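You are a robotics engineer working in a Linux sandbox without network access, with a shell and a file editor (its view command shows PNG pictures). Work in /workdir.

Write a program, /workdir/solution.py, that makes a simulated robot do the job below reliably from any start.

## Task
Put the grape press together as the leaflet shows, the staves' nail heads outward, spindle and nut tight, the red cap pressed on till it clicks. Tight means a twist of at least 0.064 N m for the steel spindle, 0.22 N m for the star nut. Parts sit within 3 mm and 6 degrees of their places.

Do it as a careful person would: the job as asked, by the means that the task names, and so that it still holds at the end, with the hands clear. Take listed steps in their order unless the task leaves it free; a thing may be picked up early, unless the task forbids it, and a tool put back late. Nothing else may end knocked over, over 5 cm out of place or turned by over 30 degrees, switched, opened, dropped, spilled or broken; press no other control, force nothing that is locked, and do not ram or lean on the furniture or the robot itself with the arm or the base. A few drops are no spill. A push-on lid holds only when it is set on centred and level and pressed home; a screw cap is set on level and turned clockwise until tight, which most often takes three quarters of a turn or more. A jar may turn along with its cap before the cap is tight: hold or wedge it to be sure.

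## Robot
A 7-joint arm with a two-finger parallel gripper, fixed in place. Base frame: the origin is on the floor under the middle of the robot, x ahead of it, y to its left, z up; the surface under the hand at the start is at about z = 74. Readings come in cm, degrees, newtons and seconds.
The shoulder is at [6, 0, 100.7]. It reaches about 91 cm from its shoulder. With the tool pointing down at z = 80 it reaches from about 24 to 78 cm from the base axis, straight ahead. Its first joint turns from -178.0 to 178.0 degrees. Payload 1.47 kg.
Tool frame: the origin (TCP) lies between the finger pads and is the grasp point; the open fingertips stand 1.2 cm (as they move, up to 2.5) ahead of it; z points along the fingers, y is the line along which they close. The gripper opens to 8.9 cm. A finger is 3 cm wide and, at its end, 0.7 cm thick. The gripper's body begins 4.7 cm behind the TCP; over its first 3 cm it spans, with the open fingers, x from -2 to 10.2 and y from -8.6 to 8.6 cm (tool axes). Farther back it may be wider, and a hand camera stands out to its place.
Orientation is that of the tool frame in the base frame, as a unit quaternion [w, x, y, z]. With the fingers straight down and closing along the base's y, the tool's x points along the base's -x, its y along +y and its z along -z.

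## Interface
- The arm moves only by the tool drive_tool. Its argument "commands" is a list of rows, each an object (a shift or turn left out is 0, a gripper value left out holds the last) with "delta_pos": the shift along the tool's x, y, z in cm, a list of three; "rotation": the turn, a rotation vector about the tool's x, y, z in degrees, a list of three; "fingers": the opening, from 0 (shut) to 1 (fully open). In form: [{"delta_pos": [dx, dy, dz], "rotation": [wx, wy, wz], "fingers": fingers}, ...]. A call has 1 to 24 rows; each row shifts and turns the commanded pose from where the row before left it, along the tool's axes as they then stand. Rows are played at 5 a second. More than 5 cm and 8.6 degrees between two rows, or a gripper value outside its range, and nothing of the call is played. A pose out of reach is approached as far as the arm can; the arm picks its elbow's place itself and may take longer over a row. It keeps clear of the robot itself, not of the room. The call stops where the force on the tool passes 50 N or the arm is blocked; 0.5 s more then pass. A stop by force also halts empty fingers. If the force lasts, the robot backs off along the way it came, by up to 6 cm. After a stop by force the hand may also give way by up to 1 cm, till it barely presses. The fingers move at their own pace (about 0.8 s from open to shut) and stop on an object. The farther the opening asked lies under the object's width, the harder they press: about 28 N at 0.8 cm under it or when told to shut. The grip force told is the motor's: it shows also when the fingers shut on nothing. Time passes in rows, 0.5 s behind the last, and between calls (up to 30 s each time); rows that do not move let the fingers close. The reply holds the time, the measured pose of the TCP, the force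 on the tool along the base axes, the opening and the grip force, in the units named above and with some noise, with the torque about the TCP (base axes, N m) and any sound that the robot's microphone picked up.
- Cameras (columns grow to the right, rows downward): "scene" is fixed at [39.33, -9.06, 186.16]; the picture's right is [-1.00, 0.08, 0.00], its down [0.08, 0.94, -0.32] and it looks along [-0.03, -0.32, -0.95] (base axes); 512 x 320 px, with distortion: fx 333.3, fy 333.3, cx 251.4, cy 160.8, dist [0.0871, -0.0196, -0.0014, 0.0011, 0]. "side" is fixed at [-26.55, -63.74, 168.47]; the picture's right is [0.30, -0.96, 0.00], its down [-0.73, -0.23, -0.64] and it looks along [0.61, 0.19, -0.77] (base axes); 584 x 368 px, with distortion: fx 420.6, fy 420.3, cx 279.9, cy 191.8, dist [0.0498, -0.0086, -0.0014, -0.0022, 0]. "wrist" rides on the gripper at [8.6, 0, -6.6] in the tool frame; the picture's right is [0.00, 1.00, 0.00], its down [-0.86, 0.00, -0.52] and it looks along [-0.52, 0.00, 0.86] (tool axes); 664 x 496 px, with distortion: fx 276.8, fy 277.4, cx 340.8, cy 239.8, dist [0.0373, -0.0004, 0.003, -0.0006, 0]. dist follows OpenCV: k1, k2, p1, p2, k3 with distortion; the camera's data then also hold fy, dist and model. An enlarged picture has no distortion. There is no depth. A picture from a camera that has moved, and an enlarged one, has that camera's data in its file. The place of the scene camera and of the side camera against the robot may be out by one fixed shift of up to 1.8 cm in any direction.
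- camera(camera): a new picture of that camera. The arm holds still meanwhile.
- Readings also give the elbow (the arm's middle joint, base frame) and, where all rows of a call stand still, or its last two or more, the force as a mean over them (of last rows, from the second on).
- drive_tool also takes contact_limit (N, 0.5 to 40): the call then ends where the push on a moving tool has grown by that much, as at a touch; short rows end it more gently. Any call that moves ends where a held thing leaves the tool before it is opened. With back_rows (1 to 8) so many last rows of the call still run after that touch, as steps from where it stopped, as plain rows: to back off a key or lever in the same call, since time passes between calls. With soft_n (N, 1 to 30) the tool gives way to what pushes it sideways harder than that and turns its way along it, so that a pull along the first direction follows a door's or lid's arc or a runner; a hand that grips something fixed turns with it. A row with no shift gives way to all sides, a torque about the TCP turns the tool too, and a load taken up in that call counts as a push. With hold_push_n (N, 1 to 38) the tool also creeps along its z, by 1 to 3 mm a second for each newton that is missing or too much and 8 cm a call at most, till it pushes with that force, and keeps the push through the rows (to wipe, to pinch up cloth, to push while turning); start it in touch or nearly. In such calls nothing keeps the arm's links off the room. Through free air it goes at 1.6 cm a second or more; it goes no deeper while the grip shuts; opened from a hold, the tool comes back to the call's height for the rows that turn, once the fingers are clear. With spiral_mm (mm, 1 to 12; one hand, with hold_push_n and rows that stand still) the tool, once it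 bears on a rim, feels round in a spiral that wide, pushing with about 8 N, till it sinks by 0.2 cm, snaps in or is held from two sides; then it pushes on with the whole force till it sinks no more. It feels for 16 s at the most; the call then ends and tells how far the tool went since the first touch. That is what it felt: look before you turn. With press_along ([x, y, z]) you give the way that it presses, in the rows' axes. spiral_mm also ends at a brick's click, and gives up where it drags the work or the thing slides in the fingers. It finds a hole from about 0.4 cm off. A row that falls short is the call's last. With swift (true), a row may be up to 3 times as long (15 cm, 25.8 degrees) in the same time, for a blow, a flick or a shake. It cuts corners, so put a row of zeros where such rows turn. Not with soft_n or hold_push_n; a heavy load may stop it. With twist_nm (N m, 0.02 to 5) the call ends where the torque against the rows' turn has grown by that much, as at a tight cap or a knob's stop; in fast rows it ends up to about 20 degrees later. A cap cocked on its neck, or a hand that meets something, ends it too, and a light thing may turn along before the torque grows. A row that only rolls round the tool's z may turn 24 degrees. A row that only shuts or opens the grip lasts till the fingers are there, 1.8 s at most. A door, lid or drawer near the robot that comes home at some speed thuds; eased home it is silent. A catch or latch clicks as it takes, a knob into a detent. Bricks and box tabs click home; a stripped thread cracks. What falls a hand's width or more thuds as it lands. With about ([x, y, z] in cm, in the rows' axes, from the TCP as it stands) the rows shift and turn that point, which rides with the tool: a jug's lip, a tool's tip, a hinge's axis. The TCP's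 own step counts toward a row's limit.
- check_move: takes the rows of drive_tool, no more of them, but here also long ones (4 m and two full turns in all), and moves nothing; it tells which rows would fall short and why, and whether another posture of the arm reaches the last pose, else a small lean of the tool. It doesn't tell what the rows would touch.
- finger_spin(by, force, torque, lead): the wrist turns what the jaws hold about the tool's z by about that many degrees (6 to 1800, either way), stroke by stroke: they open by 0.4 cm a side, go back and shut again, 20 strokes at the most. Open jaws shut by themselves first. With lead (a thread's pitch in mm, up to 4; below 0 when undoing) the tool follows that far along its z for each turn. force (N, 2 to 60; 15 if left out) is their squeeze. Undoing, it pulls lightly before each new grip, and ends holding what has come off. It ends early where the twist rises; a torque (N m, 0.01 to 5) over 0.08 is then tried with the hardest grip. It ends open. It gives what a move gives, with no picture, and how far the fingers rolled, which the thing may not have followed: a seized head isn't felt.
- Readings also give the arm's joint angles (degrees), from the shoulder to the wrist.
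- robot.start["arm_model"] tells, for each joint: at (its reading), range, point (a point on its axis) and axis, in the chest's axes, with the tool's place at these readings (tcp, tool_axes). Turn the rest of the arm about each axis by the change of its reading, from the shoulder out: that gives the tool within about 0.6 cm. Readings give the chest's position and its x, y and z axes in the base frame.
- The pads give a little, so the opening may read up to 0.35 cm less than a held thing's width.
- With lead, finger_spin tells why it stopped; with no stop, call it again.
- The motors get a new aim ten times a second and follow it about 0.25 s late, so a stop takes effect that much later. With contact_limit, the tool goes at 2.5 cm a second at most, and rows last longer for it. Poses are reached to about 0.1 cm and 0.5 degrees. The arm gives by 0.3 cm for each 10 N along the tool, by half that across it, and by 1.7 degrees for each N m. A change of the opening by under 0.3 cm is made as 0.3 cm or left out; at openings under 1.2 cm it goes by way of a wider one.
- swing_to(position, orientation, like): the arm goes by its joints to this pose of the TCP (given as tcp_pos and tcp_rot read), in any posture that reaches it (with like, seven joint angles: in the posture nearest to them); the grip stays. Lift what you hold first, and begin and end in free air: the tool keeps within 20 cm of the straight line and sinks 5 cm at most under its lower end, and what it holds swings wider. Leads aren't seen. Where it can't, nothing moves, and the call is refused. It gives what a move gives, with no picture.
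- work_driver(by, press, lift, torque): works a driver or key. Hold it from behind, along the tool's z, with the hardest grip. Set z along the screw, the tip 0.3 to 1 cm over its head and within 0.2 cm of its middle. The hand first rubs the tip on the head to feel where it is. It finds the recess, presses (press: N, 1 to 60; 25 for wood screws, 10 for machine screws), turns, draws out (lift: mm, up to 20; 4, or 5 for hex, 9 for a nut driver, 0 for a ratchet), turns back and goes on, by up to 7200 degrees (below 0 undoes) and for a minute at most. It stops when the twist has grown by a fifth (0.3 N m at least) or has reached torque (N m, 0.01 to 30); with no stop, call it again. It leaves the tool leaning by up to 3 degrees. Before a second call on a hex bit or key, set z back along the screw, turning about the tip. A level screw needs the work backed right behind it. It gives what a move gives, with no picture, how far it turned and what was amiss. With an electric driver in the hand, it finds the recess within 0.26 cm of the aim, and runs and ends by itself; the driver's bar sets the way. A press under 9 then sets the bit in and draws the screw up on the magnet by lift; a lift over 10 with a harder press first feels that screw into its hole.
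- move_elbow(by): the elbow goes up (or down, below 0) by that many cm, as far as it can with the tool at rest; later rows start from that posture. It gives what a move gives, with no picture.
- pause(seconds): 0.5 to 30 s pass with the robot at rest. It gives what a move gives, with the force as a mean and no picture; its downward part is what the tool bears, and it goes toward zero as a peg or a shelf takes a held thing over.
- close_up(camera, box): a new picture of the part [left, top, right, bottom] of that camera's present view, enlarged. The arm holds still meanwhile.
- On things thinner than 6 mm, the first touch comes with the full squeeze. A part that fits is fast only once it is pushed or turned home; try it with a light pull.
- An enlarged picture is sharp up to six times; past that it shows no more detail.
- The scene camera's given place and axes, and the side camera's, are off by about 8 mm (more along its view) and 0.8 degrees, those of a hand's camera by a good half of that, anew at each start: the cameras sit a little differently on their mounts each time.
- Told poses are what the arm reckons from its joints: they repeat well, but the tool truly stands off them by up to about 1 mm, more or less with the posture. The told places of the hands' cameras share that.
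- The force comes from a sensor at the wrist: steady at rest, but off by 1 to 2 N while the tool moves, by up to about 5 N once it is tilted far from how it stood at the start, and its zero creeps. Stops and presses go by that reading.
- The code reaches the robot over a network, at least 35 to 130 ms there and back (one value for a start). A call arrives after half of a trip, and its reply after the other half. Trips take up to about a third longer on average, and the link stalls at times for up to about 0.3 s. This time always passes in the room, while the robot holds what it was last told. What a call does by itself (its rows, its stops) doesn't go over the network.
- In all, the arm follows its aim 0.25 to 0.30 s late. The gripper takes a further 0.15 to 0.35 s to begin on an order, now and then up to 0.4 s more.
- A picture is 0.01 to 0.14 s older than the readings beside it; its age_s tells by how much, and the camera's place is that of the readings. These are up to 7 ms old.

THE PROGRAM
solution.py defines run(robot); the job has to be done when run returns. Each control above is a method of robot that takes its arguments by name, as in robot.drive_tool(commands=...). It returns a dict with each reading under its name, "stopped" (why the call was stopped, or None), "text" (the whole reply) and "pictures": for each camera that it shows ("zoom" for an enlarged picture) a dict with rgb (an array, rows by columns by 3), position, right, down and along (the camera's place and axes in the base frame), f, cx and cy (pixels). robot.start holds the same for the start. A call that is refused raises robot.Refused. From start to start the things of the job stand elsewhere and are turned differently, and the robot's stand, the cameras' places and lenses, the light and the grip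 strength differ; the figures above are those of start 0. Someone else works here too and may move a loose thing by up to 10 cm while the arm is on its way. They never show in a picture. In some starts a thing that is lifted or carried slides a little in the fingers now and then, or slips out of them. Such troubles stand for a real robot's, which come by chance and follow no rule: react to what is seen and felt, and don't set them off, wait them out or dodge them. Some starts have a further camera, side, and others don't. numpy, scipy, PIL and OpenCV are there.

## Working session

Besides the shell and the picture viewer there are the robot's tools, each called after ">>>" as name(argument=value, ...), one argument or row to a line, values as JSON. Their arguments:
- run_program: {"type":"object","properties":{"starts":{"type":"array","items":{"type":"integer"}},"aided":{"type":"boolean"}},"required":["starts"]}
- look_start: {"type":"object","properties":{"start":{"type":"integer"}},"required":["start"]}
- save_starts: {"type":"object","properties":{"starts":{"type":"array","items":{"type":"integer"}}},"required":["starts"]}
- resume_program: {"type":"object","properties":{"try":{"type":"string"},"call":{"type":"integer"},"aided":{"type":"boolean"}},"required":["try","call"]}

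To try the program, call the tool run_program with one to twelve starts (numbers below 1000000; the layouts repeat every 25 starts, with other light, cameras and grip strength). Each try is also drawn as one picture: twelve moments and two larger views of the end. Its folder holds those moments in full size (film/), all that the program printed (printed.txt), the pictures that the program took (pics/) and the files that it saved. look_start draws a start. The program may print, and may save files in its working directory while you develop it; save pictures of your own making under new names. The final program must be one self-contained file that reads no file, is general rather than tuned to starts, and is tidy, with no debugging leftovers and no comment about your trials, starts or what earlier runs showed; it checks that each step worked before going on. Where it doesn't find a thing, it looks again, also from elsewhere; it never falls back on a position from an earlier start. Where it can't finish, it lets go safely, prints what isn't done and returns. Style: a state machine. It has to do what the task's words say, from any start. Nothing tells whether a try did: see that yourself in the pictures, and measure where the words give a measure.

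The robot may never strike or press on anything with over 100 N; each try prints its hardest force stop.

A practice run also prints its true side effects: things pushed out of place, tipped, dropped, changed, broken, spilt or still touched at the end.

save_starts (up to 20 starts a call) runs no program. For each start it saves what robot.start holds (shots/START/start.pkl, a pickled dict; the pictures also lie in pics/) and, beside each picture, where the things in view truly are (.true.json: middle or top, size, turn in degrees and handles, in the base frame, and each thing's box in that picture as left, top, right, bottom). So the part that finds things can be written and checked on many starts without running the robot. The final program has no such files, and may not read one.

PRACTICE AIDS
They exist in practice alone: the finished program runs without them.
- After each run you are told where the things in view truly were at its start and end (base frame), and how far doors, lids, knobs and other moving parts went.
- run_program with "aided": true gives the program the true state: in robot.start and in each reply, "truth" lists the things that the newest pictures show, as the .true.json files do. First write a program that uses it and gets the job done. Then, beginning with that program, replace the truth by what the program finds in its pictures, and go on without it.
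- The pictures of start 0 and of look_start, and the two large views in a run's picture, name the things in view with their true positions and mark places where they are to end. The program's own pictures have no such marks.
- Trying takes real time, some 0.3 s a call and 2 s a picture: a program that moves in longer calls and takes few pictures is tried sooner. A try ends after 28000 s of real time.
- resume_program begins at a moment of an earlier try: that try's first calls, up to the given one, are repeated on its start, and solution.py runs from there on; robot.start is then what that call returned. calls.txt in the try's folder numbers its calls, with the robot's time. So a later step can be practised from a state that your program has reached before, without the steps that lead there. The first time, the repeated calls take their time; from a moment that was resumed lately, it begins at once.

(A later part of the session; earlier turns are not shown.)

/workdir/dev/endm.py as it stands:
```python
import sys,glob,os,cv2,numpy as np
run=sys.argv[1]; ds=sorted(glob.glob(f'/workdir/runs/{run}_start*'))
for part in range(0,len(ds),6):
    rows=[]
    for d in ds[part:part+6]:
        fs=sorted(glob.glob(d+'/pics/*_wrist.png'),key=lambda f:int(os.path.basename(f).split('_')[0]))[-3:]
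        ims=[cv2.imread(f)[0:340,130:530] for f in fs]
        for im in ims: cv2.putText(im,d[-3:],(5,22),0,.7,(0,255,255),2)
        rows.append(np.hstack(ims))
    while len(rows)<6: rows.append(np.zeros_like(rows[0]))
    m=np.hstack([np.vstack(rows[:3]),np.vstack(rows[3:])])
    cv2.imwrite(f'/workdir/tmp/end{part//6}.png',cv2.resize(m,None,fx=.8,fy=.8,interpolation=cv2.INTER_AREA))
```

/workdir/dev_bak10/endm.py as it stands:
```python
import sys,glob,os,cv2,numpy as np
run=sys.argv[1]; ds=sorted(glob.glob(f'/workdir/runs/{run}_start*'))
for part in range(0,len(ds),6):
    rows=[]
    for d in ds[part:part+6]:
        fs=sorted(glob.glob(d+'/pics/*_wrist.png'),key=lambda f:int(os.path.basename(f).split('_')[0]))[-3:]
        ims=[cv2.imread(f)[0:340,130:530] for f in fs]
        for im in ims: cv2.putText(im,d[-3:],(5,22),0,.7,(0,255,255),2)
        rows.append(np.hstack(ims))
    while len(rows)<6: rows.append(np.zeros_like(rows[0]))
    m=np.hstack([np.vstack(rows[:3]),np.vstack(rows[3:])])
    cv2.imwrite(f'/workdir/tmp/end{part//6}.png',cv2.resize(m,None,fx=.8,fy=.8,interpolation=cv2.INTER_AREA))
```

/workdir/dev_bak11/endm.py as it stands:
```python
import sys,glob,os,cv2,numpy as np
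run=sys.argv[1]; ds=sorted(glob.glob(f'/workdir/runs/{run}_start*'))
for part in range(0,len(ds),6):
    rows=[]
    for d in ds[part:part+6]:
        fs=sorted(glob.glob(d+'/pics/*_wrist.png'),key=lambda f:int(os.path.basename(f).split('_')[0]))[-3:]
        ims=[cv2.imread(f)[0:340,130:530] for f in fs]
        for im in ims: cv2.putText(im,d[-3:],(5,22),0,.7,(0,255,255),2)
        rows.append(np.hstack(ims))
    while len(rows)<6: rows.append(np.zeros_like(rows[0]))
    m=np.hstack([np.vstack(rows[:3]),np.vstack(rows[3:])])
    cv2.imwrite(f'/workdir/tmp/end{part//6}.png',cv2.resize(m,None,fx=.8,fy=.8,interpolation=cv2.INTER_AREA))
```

```bash
cd /workdir && python dev/endm.py 048 && ls -la tmp/end0.png tmp/end1.png
```

```text
-rw-r--r-- 1 agent agent 2395116 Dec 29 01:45 tmp/end0.png
-rw-r--r-- 1 agent agent 2462671 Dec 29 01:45 tmp/end1.png
```

View /workdir/tmp/end0.png

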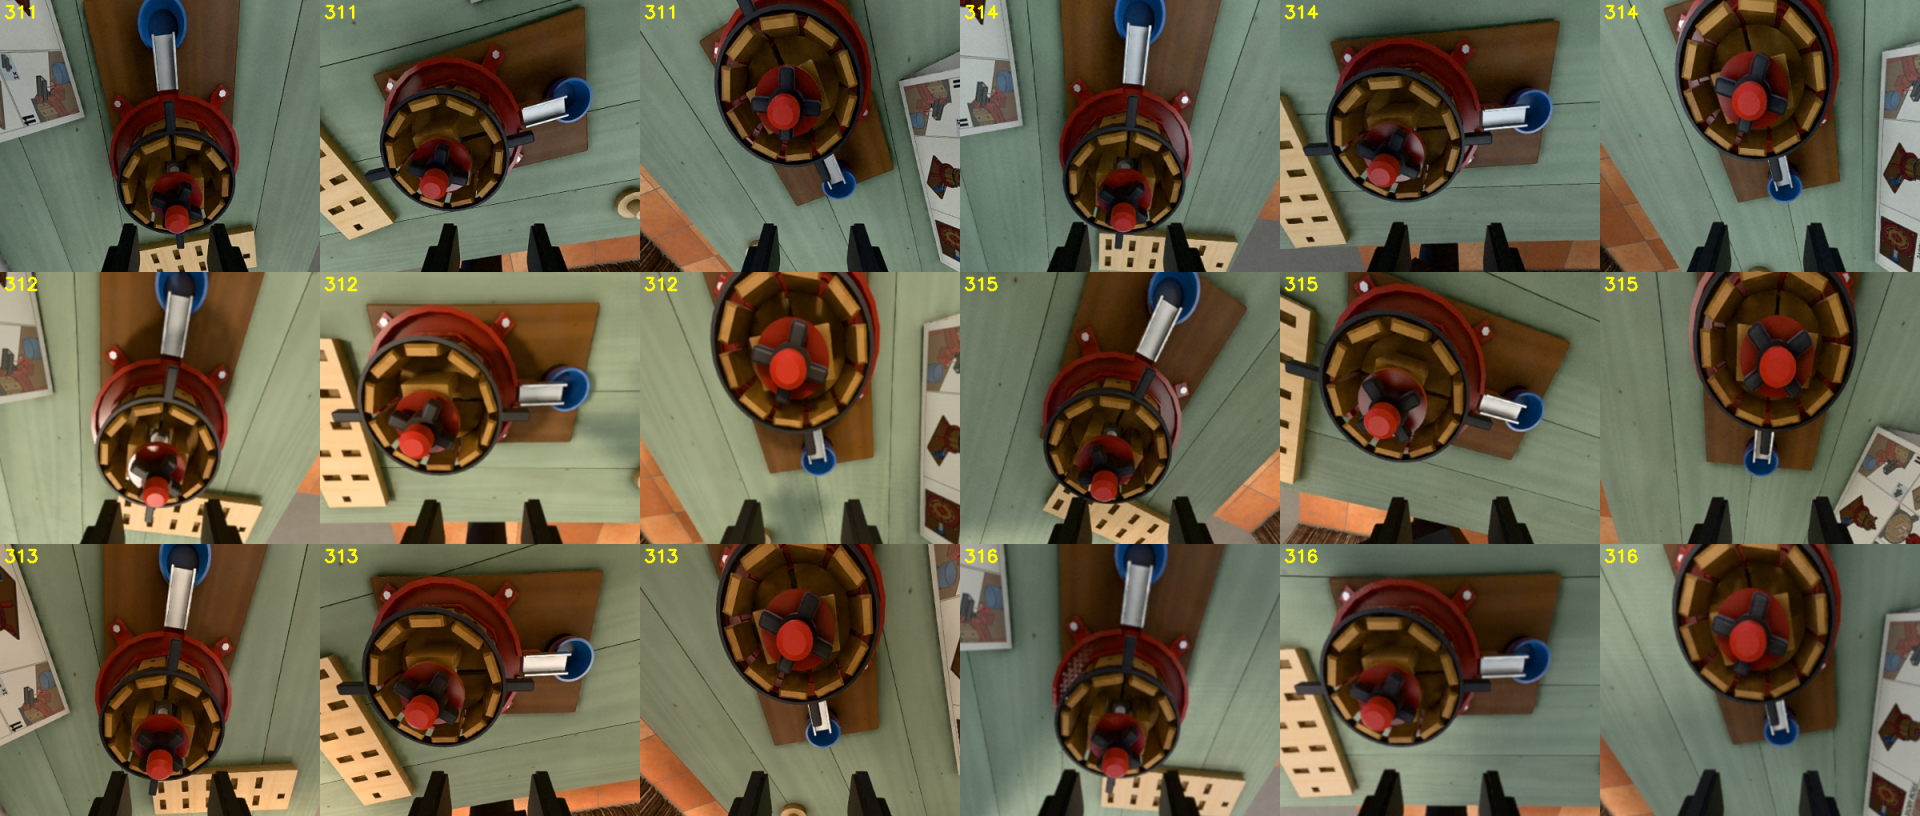

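View /workdir/tmp/end1.png

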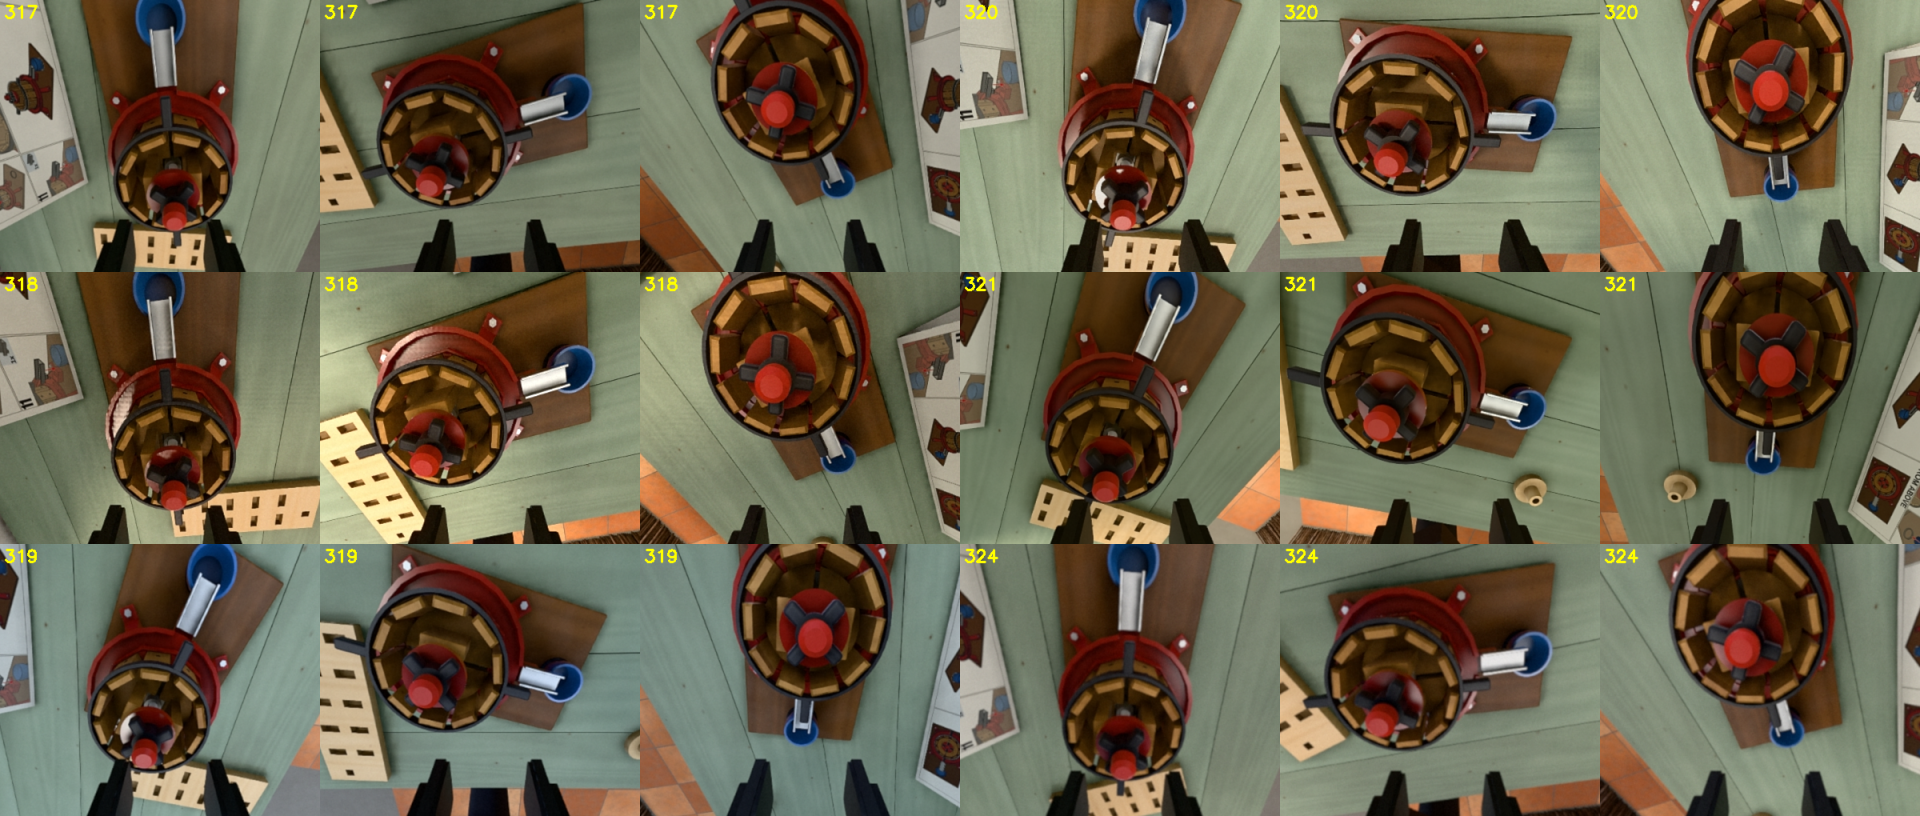

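```bash
cd /workdir && ls runs/048_start324 | head; cat runs/048_start324/printed.txt; wc -l runs/048_start324/calls.txt; sed -n 1,5p runs/048_start324/calls.txt | cut -c1-250; grep -n "contact\|touch" runs/048_start324/calls.txt | cut -c1-220 | head -60; cat dev/seq.py; cat dev/t68.py | head -60
```

```text
calls.txt
film
film.png
pics
printed.txt
solution.py
Trouble in 'withdraw': the stave does not go in
Trouble in 'grasp': the fingers missed the spout
The press is put together.
812 runs/048_start324/calls.txt
1 0.8 s drive_tool
2 2.4 s drive_tool
3 6.1 s drive_tool
4 7.9 s drive_tool
5 7.9 s camera
"""seq.py RUNDIR t0 t1 [every]: montage of wrist pictures between two times of a final-build run"""
import sys,glob,os,cv2,numpy as np,json
d='/workdir/runs/'+sys.argv[1]; t0,t1=float(sys.argv[2]),float(sys.argv[3]); ev=int(sys.argv[4]) if len(sys.argv)>4 else 1
calls=[l.split() for l in open(d+'/calls.txt') if 'camera' in l]
fs=sorted(glob.glob(d+'/pics/*_wrist.png'),key=lambda f:int(os.path.basename(f).split('_')[0]))
fs=fs[len(fs)-len(calls):]
ims=[]
for c,f in list(zip(calls,fs)):
    if t0<=float(c[1])<=t1:
        im=cv2.imread(f); cv2.putText(im,f'{os.path.basename(f)[:-10]} call {c[0]} {c[1]}s',(5,30),0,1.0,(0,255,255),2); ims.append(cv2.resize(im,None,fx=.48,fy=.48,interpolation=cv2.INTER_AREA))
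ims=ims[::ev][:30]
while len(ims)%6: ims.append(np.zeros_like(ims[0]))
cv2.imwrite('/workdir/tmp/m.png',np.vstack([np.hstack(ims[k:k+6]) for k in range(0,len(ims),6)]))
print(len(ims))
from t67 import *
res=pickle.load(open('/workdir/tmp/search.pkl','rb')); ims=[]
for run,pic in (('039_start206',10),('031_start133',16),('033_start176',21),('031_start135',61),('033_start177',10),('038_start222',101)):
    r,T,s,D,b=next(x for x in res if x[0]['run']==run and x[0]['pic']==pic)
    m=metas(run,{pic})[pic]; v=view_of(m); k=KINDS[r['kind']]
    col=[overlay(v,[(k.mesh,X)],2,covers=[(v.hand,inv(v.cam)@v.tool)])[2*100:2*420,2*260:2*420] for X in (T,b[3])]
    ims.append(np.vstack(col))
cv2.imwrite('/workdir/tmp/m.png',np.hstack(ims)[...,::-1])
```

```bash
cd /workdir && grep camera runs/048_start324/calls.txt | awk '{printf "%s:%s ", $1, $2}'; echo; python dev/seq.py 048_start324 330 620
```

```text
5:7.9 8:10.8 11:14.9 15:28.0 18:32.2 21:36.4 33:58.0 36:61.3 40:97.2 49:114.2 118:237.5 122:245.3 129:255.3 136:269.8 140:276.5 149:290.5 155:297.9 160:306.3 167:319.5 173:329.0 178:336.1 186:352.1 192:361.9 196:366.2 203:378.6 209:388.6 213:393.8 221:409.9 227:421.8 233:427.9 239:434.0 245:440.1 251:445.6 257:457.1 263:469.1 271:483.1 277:489.7 283:495.8 289:502.3 295:509.0 301:515.6 309:525.9 317:540.5 323:550.4 327:563.1 334:573.2 342:583.9 345:587.6 348:593.5 352:613.6 359:624.4 366:636.2 370:649.8 377:658.7 385:669.9 388:673.7 391:679.6 395:698.5 402:710.3 409:720.9 413:735.5 420:746.0 428:756.8 431:760.6 434:766.4 438:784.3 445:795.1 451:804.5 455:817.7 462:828.1 470:839.5 473:845.0 476:850.9 480:870.7 487:881.2 493:891.1 497:896.1 500:899.9 503:903.7 507:922.9 514:931.7 522:946.0 528:957.6 534:967.5 538:972.3 546:982.5 553:993.1 557:999.9 564:1009.4 571:1022.6 575:1030.5 582:1043.5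 589:1056.5 593:1060.8 600:1069.8 606:1079.6 610:1084.0 617:1093.5 690:1206.1 695:1212.7 703:1223.5 731:1254.6 736:1260.5 745:1272.3 751:1281.0 755:1286.9 758:1290.7 761:1296.7 766:1316.7 775:1328.5 778:1332.3 781:1336.9 785:1355.0 792:1365.4 802:1381.6 805:1384.3 808:1388.1 811:1391.9 
30
```

View /workdir/tmp/m.png

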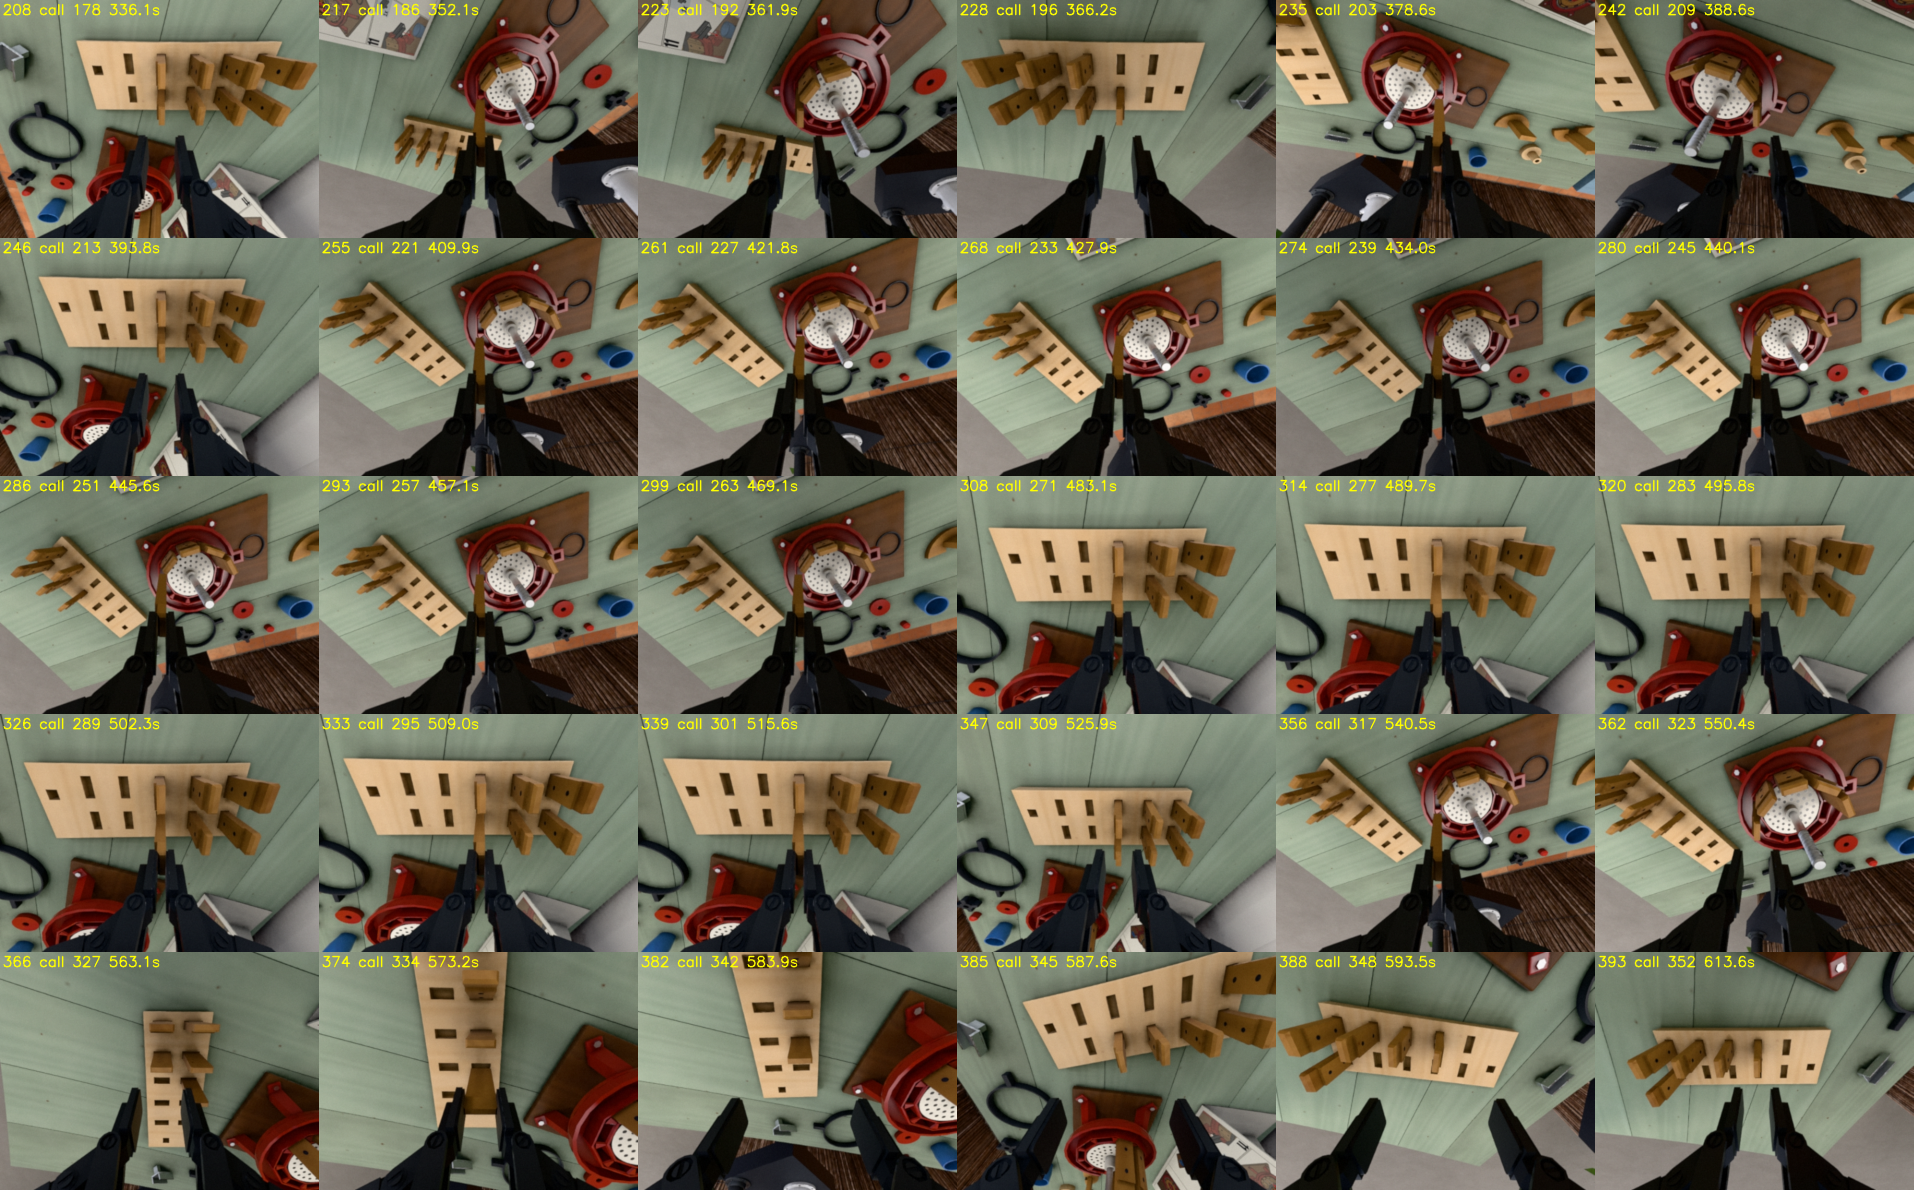

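```bash
cd /workdir && python - <<'E'
import cv2,numpy as np,glob
d='runs/048_start324/pics/'
ims=[]
for n in (217,235,255,261,268,286,299,308,339,356):
    im=cv2.imread(glob.glob(d+f'{n}_wrist.png')[0])
    c=cv2.resize(im[180:380,295:385],None,fx=2.1*2,fy=2.1*2,interpolation=cv2.INTER_CUBIC)
    c=np.clip((c/255.)**0.7*255,0,255).astype(np.uint8)
    cv2.putText(c,str(n),(5,30),0,1,(0,255,255),2); ims.append(c)
cv2.imwrite('tmp/m.png',cv2.resize(np.vstack([np.hstack(ims[:5]),np.hstack(ims[5:])]),None,fx=.8,fy=.8))
E
cat runs/048_start324/pics/255_wrist.json; sed -n 213,270p runs/048_start324/calls.txt | tr '\n' ';'
```

```text
{"position": [59.15, 45.46, 107.88], "right": [0.3808, -0.9247, -0.0025], "down": [-0.791, -0.3272, 0.5171], "along": [-0.479, -0.195, -0.856], "f": 276.8, "cx": 340.8, "cy": 239.8, "fy": 277.4, "dist": [0.0373, -0.0004, 0.003, -0.0006, 0], "model": "radial", "age_s": 0.023}213 393.8 s camera;214 395.6 s drive_tool;215 398.0 s drive_tool;216 399.4 s drive_tool;217 400.8 s drive_tool;218 406.4 s drive_tool;219 409.1 s drive_tool;220 409.9 s drive_tool;221 409.9 s camera;222 410.8 s drive_tool;223 415.9 s drive_tool;224 419.7 s drive_tool;225 420.9 s drive_tool;226 421.7 s drive_tool;227 421.8 s camera;228 423.4 s drive_tool;229 424.8 s drive_tool;230 425.8 s drive_tool;231 427.0 s drive_tool;232 427.8 s drive_tool;233 427.9 s camera;234 429.2 s drive_tool;235 430.8 s drive_tool;236 431.8 s drive_tool;237 433.1 s drive_tool;238 433.9 s drive_tool;239 434.0 s camera;240 435.4 s drive_tool;241 437.0 s drive_tool;242 438.0 s drive_tool;243 439.2 s drive_tool;244 440.0 s drive_tool;245 440.1 s camera;246 441.0 s drive_tool;247 442.5 s drive_tool;248 443.5 s drive_tool;249 444.8 s drive_tool;250 445.6 s drive_tool;251 445.6 s camera;252 446.6 s drive_tool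;253 451.1 s drive_tool;254 454.9 s drive_tool;255 456.2 s drive_tool;256 457.0 s drive_tool;257 457.1 s camera;258 458.4 s drive_tool;259 463.2 s drive_tool;260 467.0 s drive_tool;261 468.3 s drive_tool;262 469.1 s drive_tool;263 469.1 s camera;264 470.5 s drive_tool;265 472.1 s drive_tool;266 473.1 s drive_tool;267 474.2 s drive_tool;268 480.0 s drive_tool;269 482.2 s drive_tool;270 483.0 s drive_tool;
```

View /workdir/tmp/m.png

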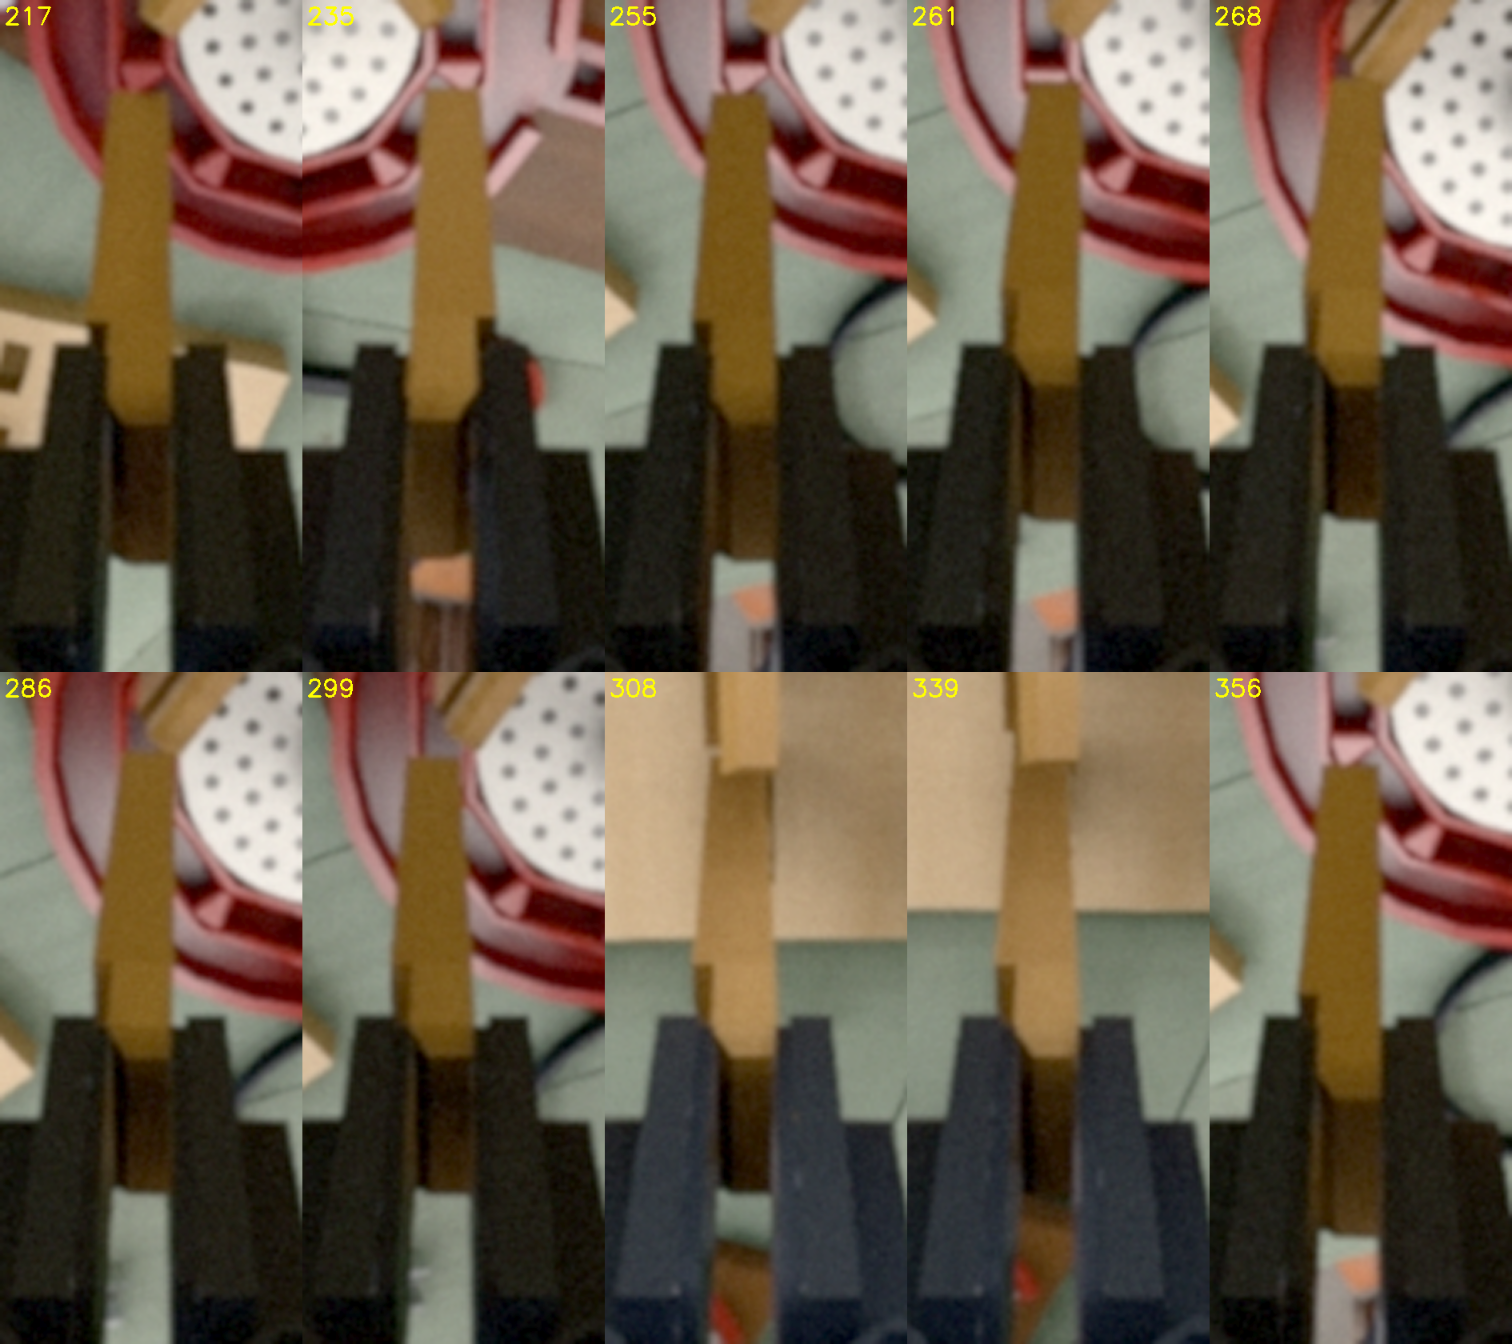

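```bash
cd /workdir/dev && cat p3_view.py; cat t67.py; cat t64.py; cat lb.py
```

```text
# ---------------------------------------------------------------- pictures and edge fitting

MOUNT = pose((8.64, 0, -6.64), np.array([[0, -0.8557, -0.5175], [1, 0, 0], [0, -0.5175, 0.8557]]))


def fill(points, mesh, eye, shape):
    """A mask of the mesh's triangles that face the eye, its corners being at the given pixels (NaN: out of sight)."""
    mask = np.zeros(shape, np.uint8)
    facing = (((eye - mesh.V[mesh.F[:, 0]]) * mesh.N).sum(1) > 0) & ~np.isnan(points[mesh.F, 0]).any(1)
    for corners in np.round(np.clip(points[mesh.F[facing]], -4000, 4000) * 16).astype(np.int32):
        cv2.fillConvexPoly(mask, corners, 1, shift=4)
    return mask


class View:
    """A wrist picture with its lens, the tool's pose and the camera's pose."""

    def __init__(self, pic, tcp, mount=MOUNT, opening=8.9):
        self.rgb = pic["rgb"]
        self.soft = cv2.GaussianBlur(np.sqrt(self.rgb.astype(np.float32) + 8) * 16, (0, 0), 0.9)
        self.h, self.w = self.rgb.shape[:2]
        self.f = np.array([pic["f"], pic.get("fy", pic["f"])], float)
        self.c = np.array([pic["cx"], pic["cy"]], float)
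        self.dist = np.array(pic.get("dist", np.zeros(5)), float)
        axes = np.array([pic["right"], pic["down"], pic["along"]], float).T
        self.tool = pose(tcp, Rotation.from_matrix(axes @ MOUNT[:3, :3].T).as_matrix())
        self.cam, self.hand, self.colours = self.tool @ mount, hand_mesh(opening), None

    def pixels(self, Q):
        """Pixel places of points given in the camera's axes."""
        xy = Q[..., :2] / np.maximum(Q[..., 2:], 1e-3)
        k1, k2, p1, p2, _ = self.dist
        x, y = np.clip(xy[..., 0], -3, 3), np.clip(xy[..., 1], -3, 3)
        r2 = x * x + y * y
        g = 1 + k1 * r2 + k2 * np.minimum(r2, 2) ** 2
        xd = x * g + 2 * p1 * x * y + p2 * (r2 + 2 * x * x)
        yd = y * g + 2 * p2 * x * y + p1 * (r2 + 2 * y * y)
        return np.stack([xd, yd], -1) * self.f + self.c

    def project(self, P):
        return self.pixels(apply(inv(self.cam), P))

    def inside(self, uv, margin=2):
        return ((uv >= margin) & (uv <= np.array([self.w, self.h]) - 1 - margin)).all(-1)

    def on_level(self, uv, z):
        """Where the rays through pixels meet the level z."""
        K = np.array([[self.f[0], 0, self.c[0]], [0, self.f[1], self.c[1]], [0, 0, 1]])
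        xy = cv2.undistortPoints(np.array(uv, float).reshape(-1, 1, 2), K, self.dist)[:, 0]
        d = np.c_[xy, np.ones(len(xy))] @ self.cam[:3, :3].T
        return self.cam[:3, 3] + d * ((z - self.cam[2, 3]) / np.minimum(d[:, 2:], -1e-3))

    def silhouette(self, mesh, T):
        Q = apply(inv(self.cam) @ T, mesh.V)
        points = np.where(Q[:, 2:] > 0.5, self.pixels(Q), np.nan)
        return fill(points, mesh, apply(inv(T), self.cam[:3, 3]), (self.h, self.w))

    def sample(self, image, uv):
        uv = uv.astype(np.float32)
        return cv2.remap(image, uv[..., 0], uv[..., 1], cv2.INTER_LINEAR, borderMode=cv2.BORDER_REPLICATE)


class Trace:
    """Points along the visible edges of a mesh in one view, and where the picture shows those edges."""

    def __init__(self, view, mesh, T, covers=(), most=500):
        """T is the mesh's pose in the camera's axes; covers are (mesh, pose) pairs in the same axes."""
        self.view, self.mesh, self.T = view, mesh, T
        eye = inv(T)[:3, 3]
        E = mesh.edges(eye)
        ends = apply(T, mesh.V[E])
        px = view.pixels(ends)
        length = np.linalg.norm(px[:, 1] - px[:, 0], axis=1) * (ends[..., 2].min(1) > 1)
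        count = np.ceil(length / max(5.0, length.sum() / (2 * most)) - 0.25).astype(int)
        k = np.repeat(np.arange(len(E)), count)
        t = ((np.arange(len(k)) - np.repeat(np.cumsum(count) - count, count) + 0.5) / count[k])[:, None]
        P = mesh.V[E[k, 0]] * (1 - t) + mesh.V[E[k, 1]] * t
        Q = apply(T, P)
        ok = view.inside(view.pixels(Q), 4)
        ok[ok] = ~mesh.hides(eye, P[ok])
        for other, U in covers:
            ok[ok] = ~other.hides(inv(U)[:3, 3], apply(inv(U), Q[ok]))
        self.P, self.uv = P[ok], view.pixels(Q[ok])
        self.along = unit(px[k[ok], 1] - px[k[ok], 0])
        self.across = self.along[:, ::-1] * (1, -1)
        self.scale = view.f[0] / np.median(Q[ok, 2]) if ok.any() else 1.0

    def search(self, reach):
        """Finds a clear edge within `reach` cm across each point. A long reach trusts the outline most."""
        coarse = reach > 0.3
        self.reach = max(2.5, reach * self.scale)
        n = int(np.ceil(self.reach)) + 2
        self.found, self.weight = self.uv.copy(), np.zeros(len(self.uv))
        if not len(self.uv):
            return self
        steps = np.arange(-n, n + 1)
        line = self.uv[:, None] + steps[None, :, None] * self.across[:, None]
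        tone = sum(self.view.sample(self.view.soft, line + s * self.along[:, None]) for s in (-1.5, 0, 1.5)) / 3
        g = np.linalg.norm(tone[:, 2:] - tone[:, :-2], axis=2) / 2
        left, mid, right = g[:, :-2], g[:, 1:-1], g[:, 2:]
        offset = steps[2:-2] + 0.5 * (right - left) / np.maximum(2 * mid - left - right, 1e-6)
        peak = (mid > left) & (mid >= right) & (mid > 1.6)
        strength = np.minimum(mid, 25) if coarse else np.sqrt(np.minimum(mid, 14))
        merit = peak * strength * np.exp((-1 if coarse else -2) * np.clip(offset / self.reach, -3, 3) ** 2)
        rows, best = np.arange(len(merit)), merit.argmax(1)
        hit = merit[rows, best] > 0
        self.found = self.uv + np.where(hit, offset[rows, best], 0)[:, None] * self.across
        self.weight = hit * np.minimum(mid[rows, best] / 8, 1)
        if coarse:
            view = self.view
            mask = fill(view.pixels(apply(self.T, self.mesh.V)), self.mesh, inv(self.T)[:3, 3], (view.h, view.w))
            inner = view.sample(mask, self.uv[:, None] + self.across[:, None] * np.array([[-3], [3]])).min(1) > 0
            self.weight[inner] *= 0.1
        return self

    def errors(self, T):
        return ((self.view.pixels(apply(T, self.P)) - self.found) * self.across).sum(1)

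    def share(self, T):
        """The share of the points that lie on an edge of the picture when the mesh has this pose."""
        matching = (np.abs(self.errors(T)) < max(1.2, 0.04 * self.scale)) & (self.weight > 0)
        return float(matching.sum() / max(len(self.P), 25))


def fit_edges(sigma, scene, reaches, most=500):
    """Fits parameters, zero at first and spread by sigma, so that meshes match the pictures' edges.

    scene(x) lists (view, mesh, pose in the camera's axes, covers). Returns x and the share of
    matching edge points for each entry.
    """
    sigma = np.asarray(sigma, float)
    x, free = np.zeros(len(sigma)), np.nonzero(sigma)[0]
    for reach in reaches:
        traces = [Trace(*entry, most=most).search(reach) for entry in scene(x)]
        weight = np.concatenate([t.weight for t in traces])
        width = np.concatenate([np.full(len(t.weight), max(0.6, t.reach / (2 if reach > 0.3 else 3))) for t in traces])

        def errors(y):
            return np.concatenate([t.errors(entry[2]) for t, entry in zip(traces, scene(y))])

        e = errors(x)
        J = np.stack([(errors(x + 1e-3 * (np.arange(len(x)) == i)) - e) / 1e-3 for i in free], 1)
        step = np.zeros(len(free))
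        for _ in range(5):
            w = 0.15 * weight / (1 + ((e + J @ step) / width) ** 2) ** 2 / width ** 2
            H = J.T @ (J * w[:, None]) + np.diag(sigma[free] ** -2.0)
            step = -np.linalg.solve(H, J.T @ (w * e) + x[free] / sigma[free] ** 2)
        x[free] += step
    return x, [t.share(entry[2]) for t, entry in zip(traces, scene(x))]


from dv import *
from multiprocessing import Pool
from collections import defaultdict
KINDS={k.name:k for k in (SPINDLE,GRID,STAVE,HOOP,BOARD,PLATE,NUT,CAP,CUP,SPOUT)}
def metas(run,ns):
    out={}
    with open(f'/workdir/runs/{run}/meta.pkl','rb') as f:
        while True:
            try: m=pickle.load(f)
            except EOFError: break
            if m['n'] in ns: out[m['n']]=m
    return out
def view_of(m):
    R=m['tool'][:3,:3]@MOUNT[:3,:3]; f,c,dist=m['lens']
    pic=dict(rgb=cv2.imdecode(m['png'],1),f=f[0],fy=f[1],cx=c[0],cy=c[1],dist=dist,right=R[:,0],down=R[:,1],along=R[:,2])
    return View(pic,m['tool'][:3,3],m['mount'],m['width'])
def search(kind,start,view,width):
    pads=view.tool@shift(z=tip(width)-0.6)
    T,share=fit_pose(kind.mesh,start,[view],(0.25,0.03,0.1,0.7,3,0.7),FINE,frame=pads)
    down=-pads[2,:3]*(1,0,1); out=[]
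    for slide,swing in product(np.arange(0,2.5,0.45),(0,-10,10,-22,22,-35,35)):
        frame=pads@turn(y=swing)
        U,other=fit_pose(kind.mesh,frame@shift(*slide*down)@inv(pads)@start,[view],(0.4,0.03,0.3,1,6,1),WIDE+FINE[-1:],frame=frame)
        x,y,z=apply(inv(pads)@U,kind.dots).T
        gripped=np.abs(y[(np.abs(x)<1.4)&(z<0.1)]).max(initial=0)>width/2-0.1
        D=inv(pads)@U@inv(start)@pads
        if gripped: out.append((other-0.12-0.1*np.linalg.norm(D[:3,3])-0.002*abs(swing),other,D,U))
    return T,share,inv(pads)@T@inv(start)@pads,max(out,key=lambda f:f[0],default=None)
def one(a):
    run,R=a; M=metas(run,{r['pic'] for r in R}); res=[]
    for r in R:
        m=M.get(r['pic'])
        if not m or not m['load']: continue
        v=view_of(m); kind=KINDS[m['load'][0]]
        T,s,D,b=search(kind,v.tool@m['load'][1],v,m['width']); res.append((r,T,s,D,b))
    return res
if __name__=='__main__':
    rows=pickle.load(open('/workdir/tmp/carry.pkl','rb')); by=defaultdict(list)
    for r in rows:
        if r['first'] and r['run']>='031' and 0.33<=r['share']<0.72: by[r['run']].append(r)
    print(sum(map(len,by.values())))
    with Pool(2) as p: res=[x for R in p.map(one,list(by.items()),1) for x in R]
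    pickle.dump(res,open('/workdir/tmp/search.pkl','wb'))
    for r,T,s,D,b in sorted(res,key=lambda f:f[0]['kind']):
        if b and b[0]>s-0.04: print(r['run'],r['pic'],r['kind'],'%.2f'%s,D[[0,2],3].round(2),round(rotvec(D)[1],1),'-> %.2f (%.2f)'%(b[1],b[0]-s),b[2][[0,2],3].round(2),round(rotvec(b[2])[1],1),r['out'][:2])
from dv import *
import json,glob
def views(run,ns,width=8.9):
    d=f'/workdir/runs/{run}/pics/'; out=[]
    for n in ns:
        j=json.load(open(d+f'{n:03d}_wrist.json')); j['rgb']=cv2.imread(d+f'{n:03d}_wrist.png')[...,::-1].copy()
        R=np.array([j['right'],j['down'],j['along']]).T@MOUNT[:3,:3].T
        out.append(View(j,np.array(j['position'])-R@MOUNT[:3,3],MOUNT,width))
    return out
if __name__=='__main__':
    run='047_start299'
    ns=sorted(int(os.path.basename(f).split('_')[0]) for f in glob.glob(f'/workdir/runs/{run}/pics/*_wrist.png')); print(ns[:12])
    V=views(run,ns[1:7]); tone=table_tone(V[:3]); V=[classify(v,tone) for v in V]
    m,pan=calibrate(V,flat(53.05,37.05,TABLE,-50)); print(pan[:3,3],yaw_of(pan),(inv(MOUNT)@m)[:3,3],rotvec(inv(MOUNT)@m))
    G=[g for g in pinch((1.9,0,0.75),90,2.5,[0.7],(0,),asides=(0,))]
    ims=[]
    for n in (734,740,746,777,827):
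        v=views(run,[n],2.3)[0]; v.cam=v.tool@m
        g=[g[0] for g in G if g[0][0,0]>0][0]
        start=v.tool@inv(g); pads=v.tool@shift(z=tip(2.3)-0.6)
        for sig,reach in (((0.25,0.03,0.1,0.7,3,0.7),FINE),((0.25,0.03,0.3,0.7,3,0.7),FINE),((0.3,0.03,0.3,0.7,3,0.7),WIDE+FINE[-1:]),((0.3,0.03,0.3,0.7,0.5,0.7),WIDE+FINE[-1:])):
            T,s=fit_pose(SPOUT.mesh,start,[v],sig,reach,frame=pads)
            D=inv(pads)@T@inv(start)@pads; print(n,sig,round(s,2),D[:3,3],rotvec(D).round(1))
            if n in(734,827): ims.append(overlay(v,[(SPOUT.mesh,T)],4)[210*4:360*4,290*4:400*4])
    cv2.imwrite('/workdir/tmp/m.png',np.vstack([np.hstack(ims[:4]),np.hstack(ims[4:])])[...,::-1])
import sys,re
r,k=sys.argv[1],sys.argv[2].split(',')
on=False;n=0;last=''
for l in open(f'/workdir/runs/{r}/log.txt'):
    m=re.match(r'\d+/\d+ \[(\d+)\]',l)
    if m: on=m.group(1) in k
    if not on: continue
    if 'r0.70' in l: n+=1; continue
    if ' pic ' in l: l='      pic '+l.split()[1]+'\n'
    l=re.sub(r'stopped in row (\d+): the force on the tool changed.*?\[',r'touch [',l)
    l=re.sub(r' M \[.*','',l); l=re.sub(r'/\d+ \[\d+\]','',l)
    if l.strip().split()[-1] in('choose','prepare'): continue
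    print(re.sub(r' +',' ',l.strip()),end=' | ' if not m or True else '\n')
    if m and ('carry' in l or 'approach' in l): print()
```

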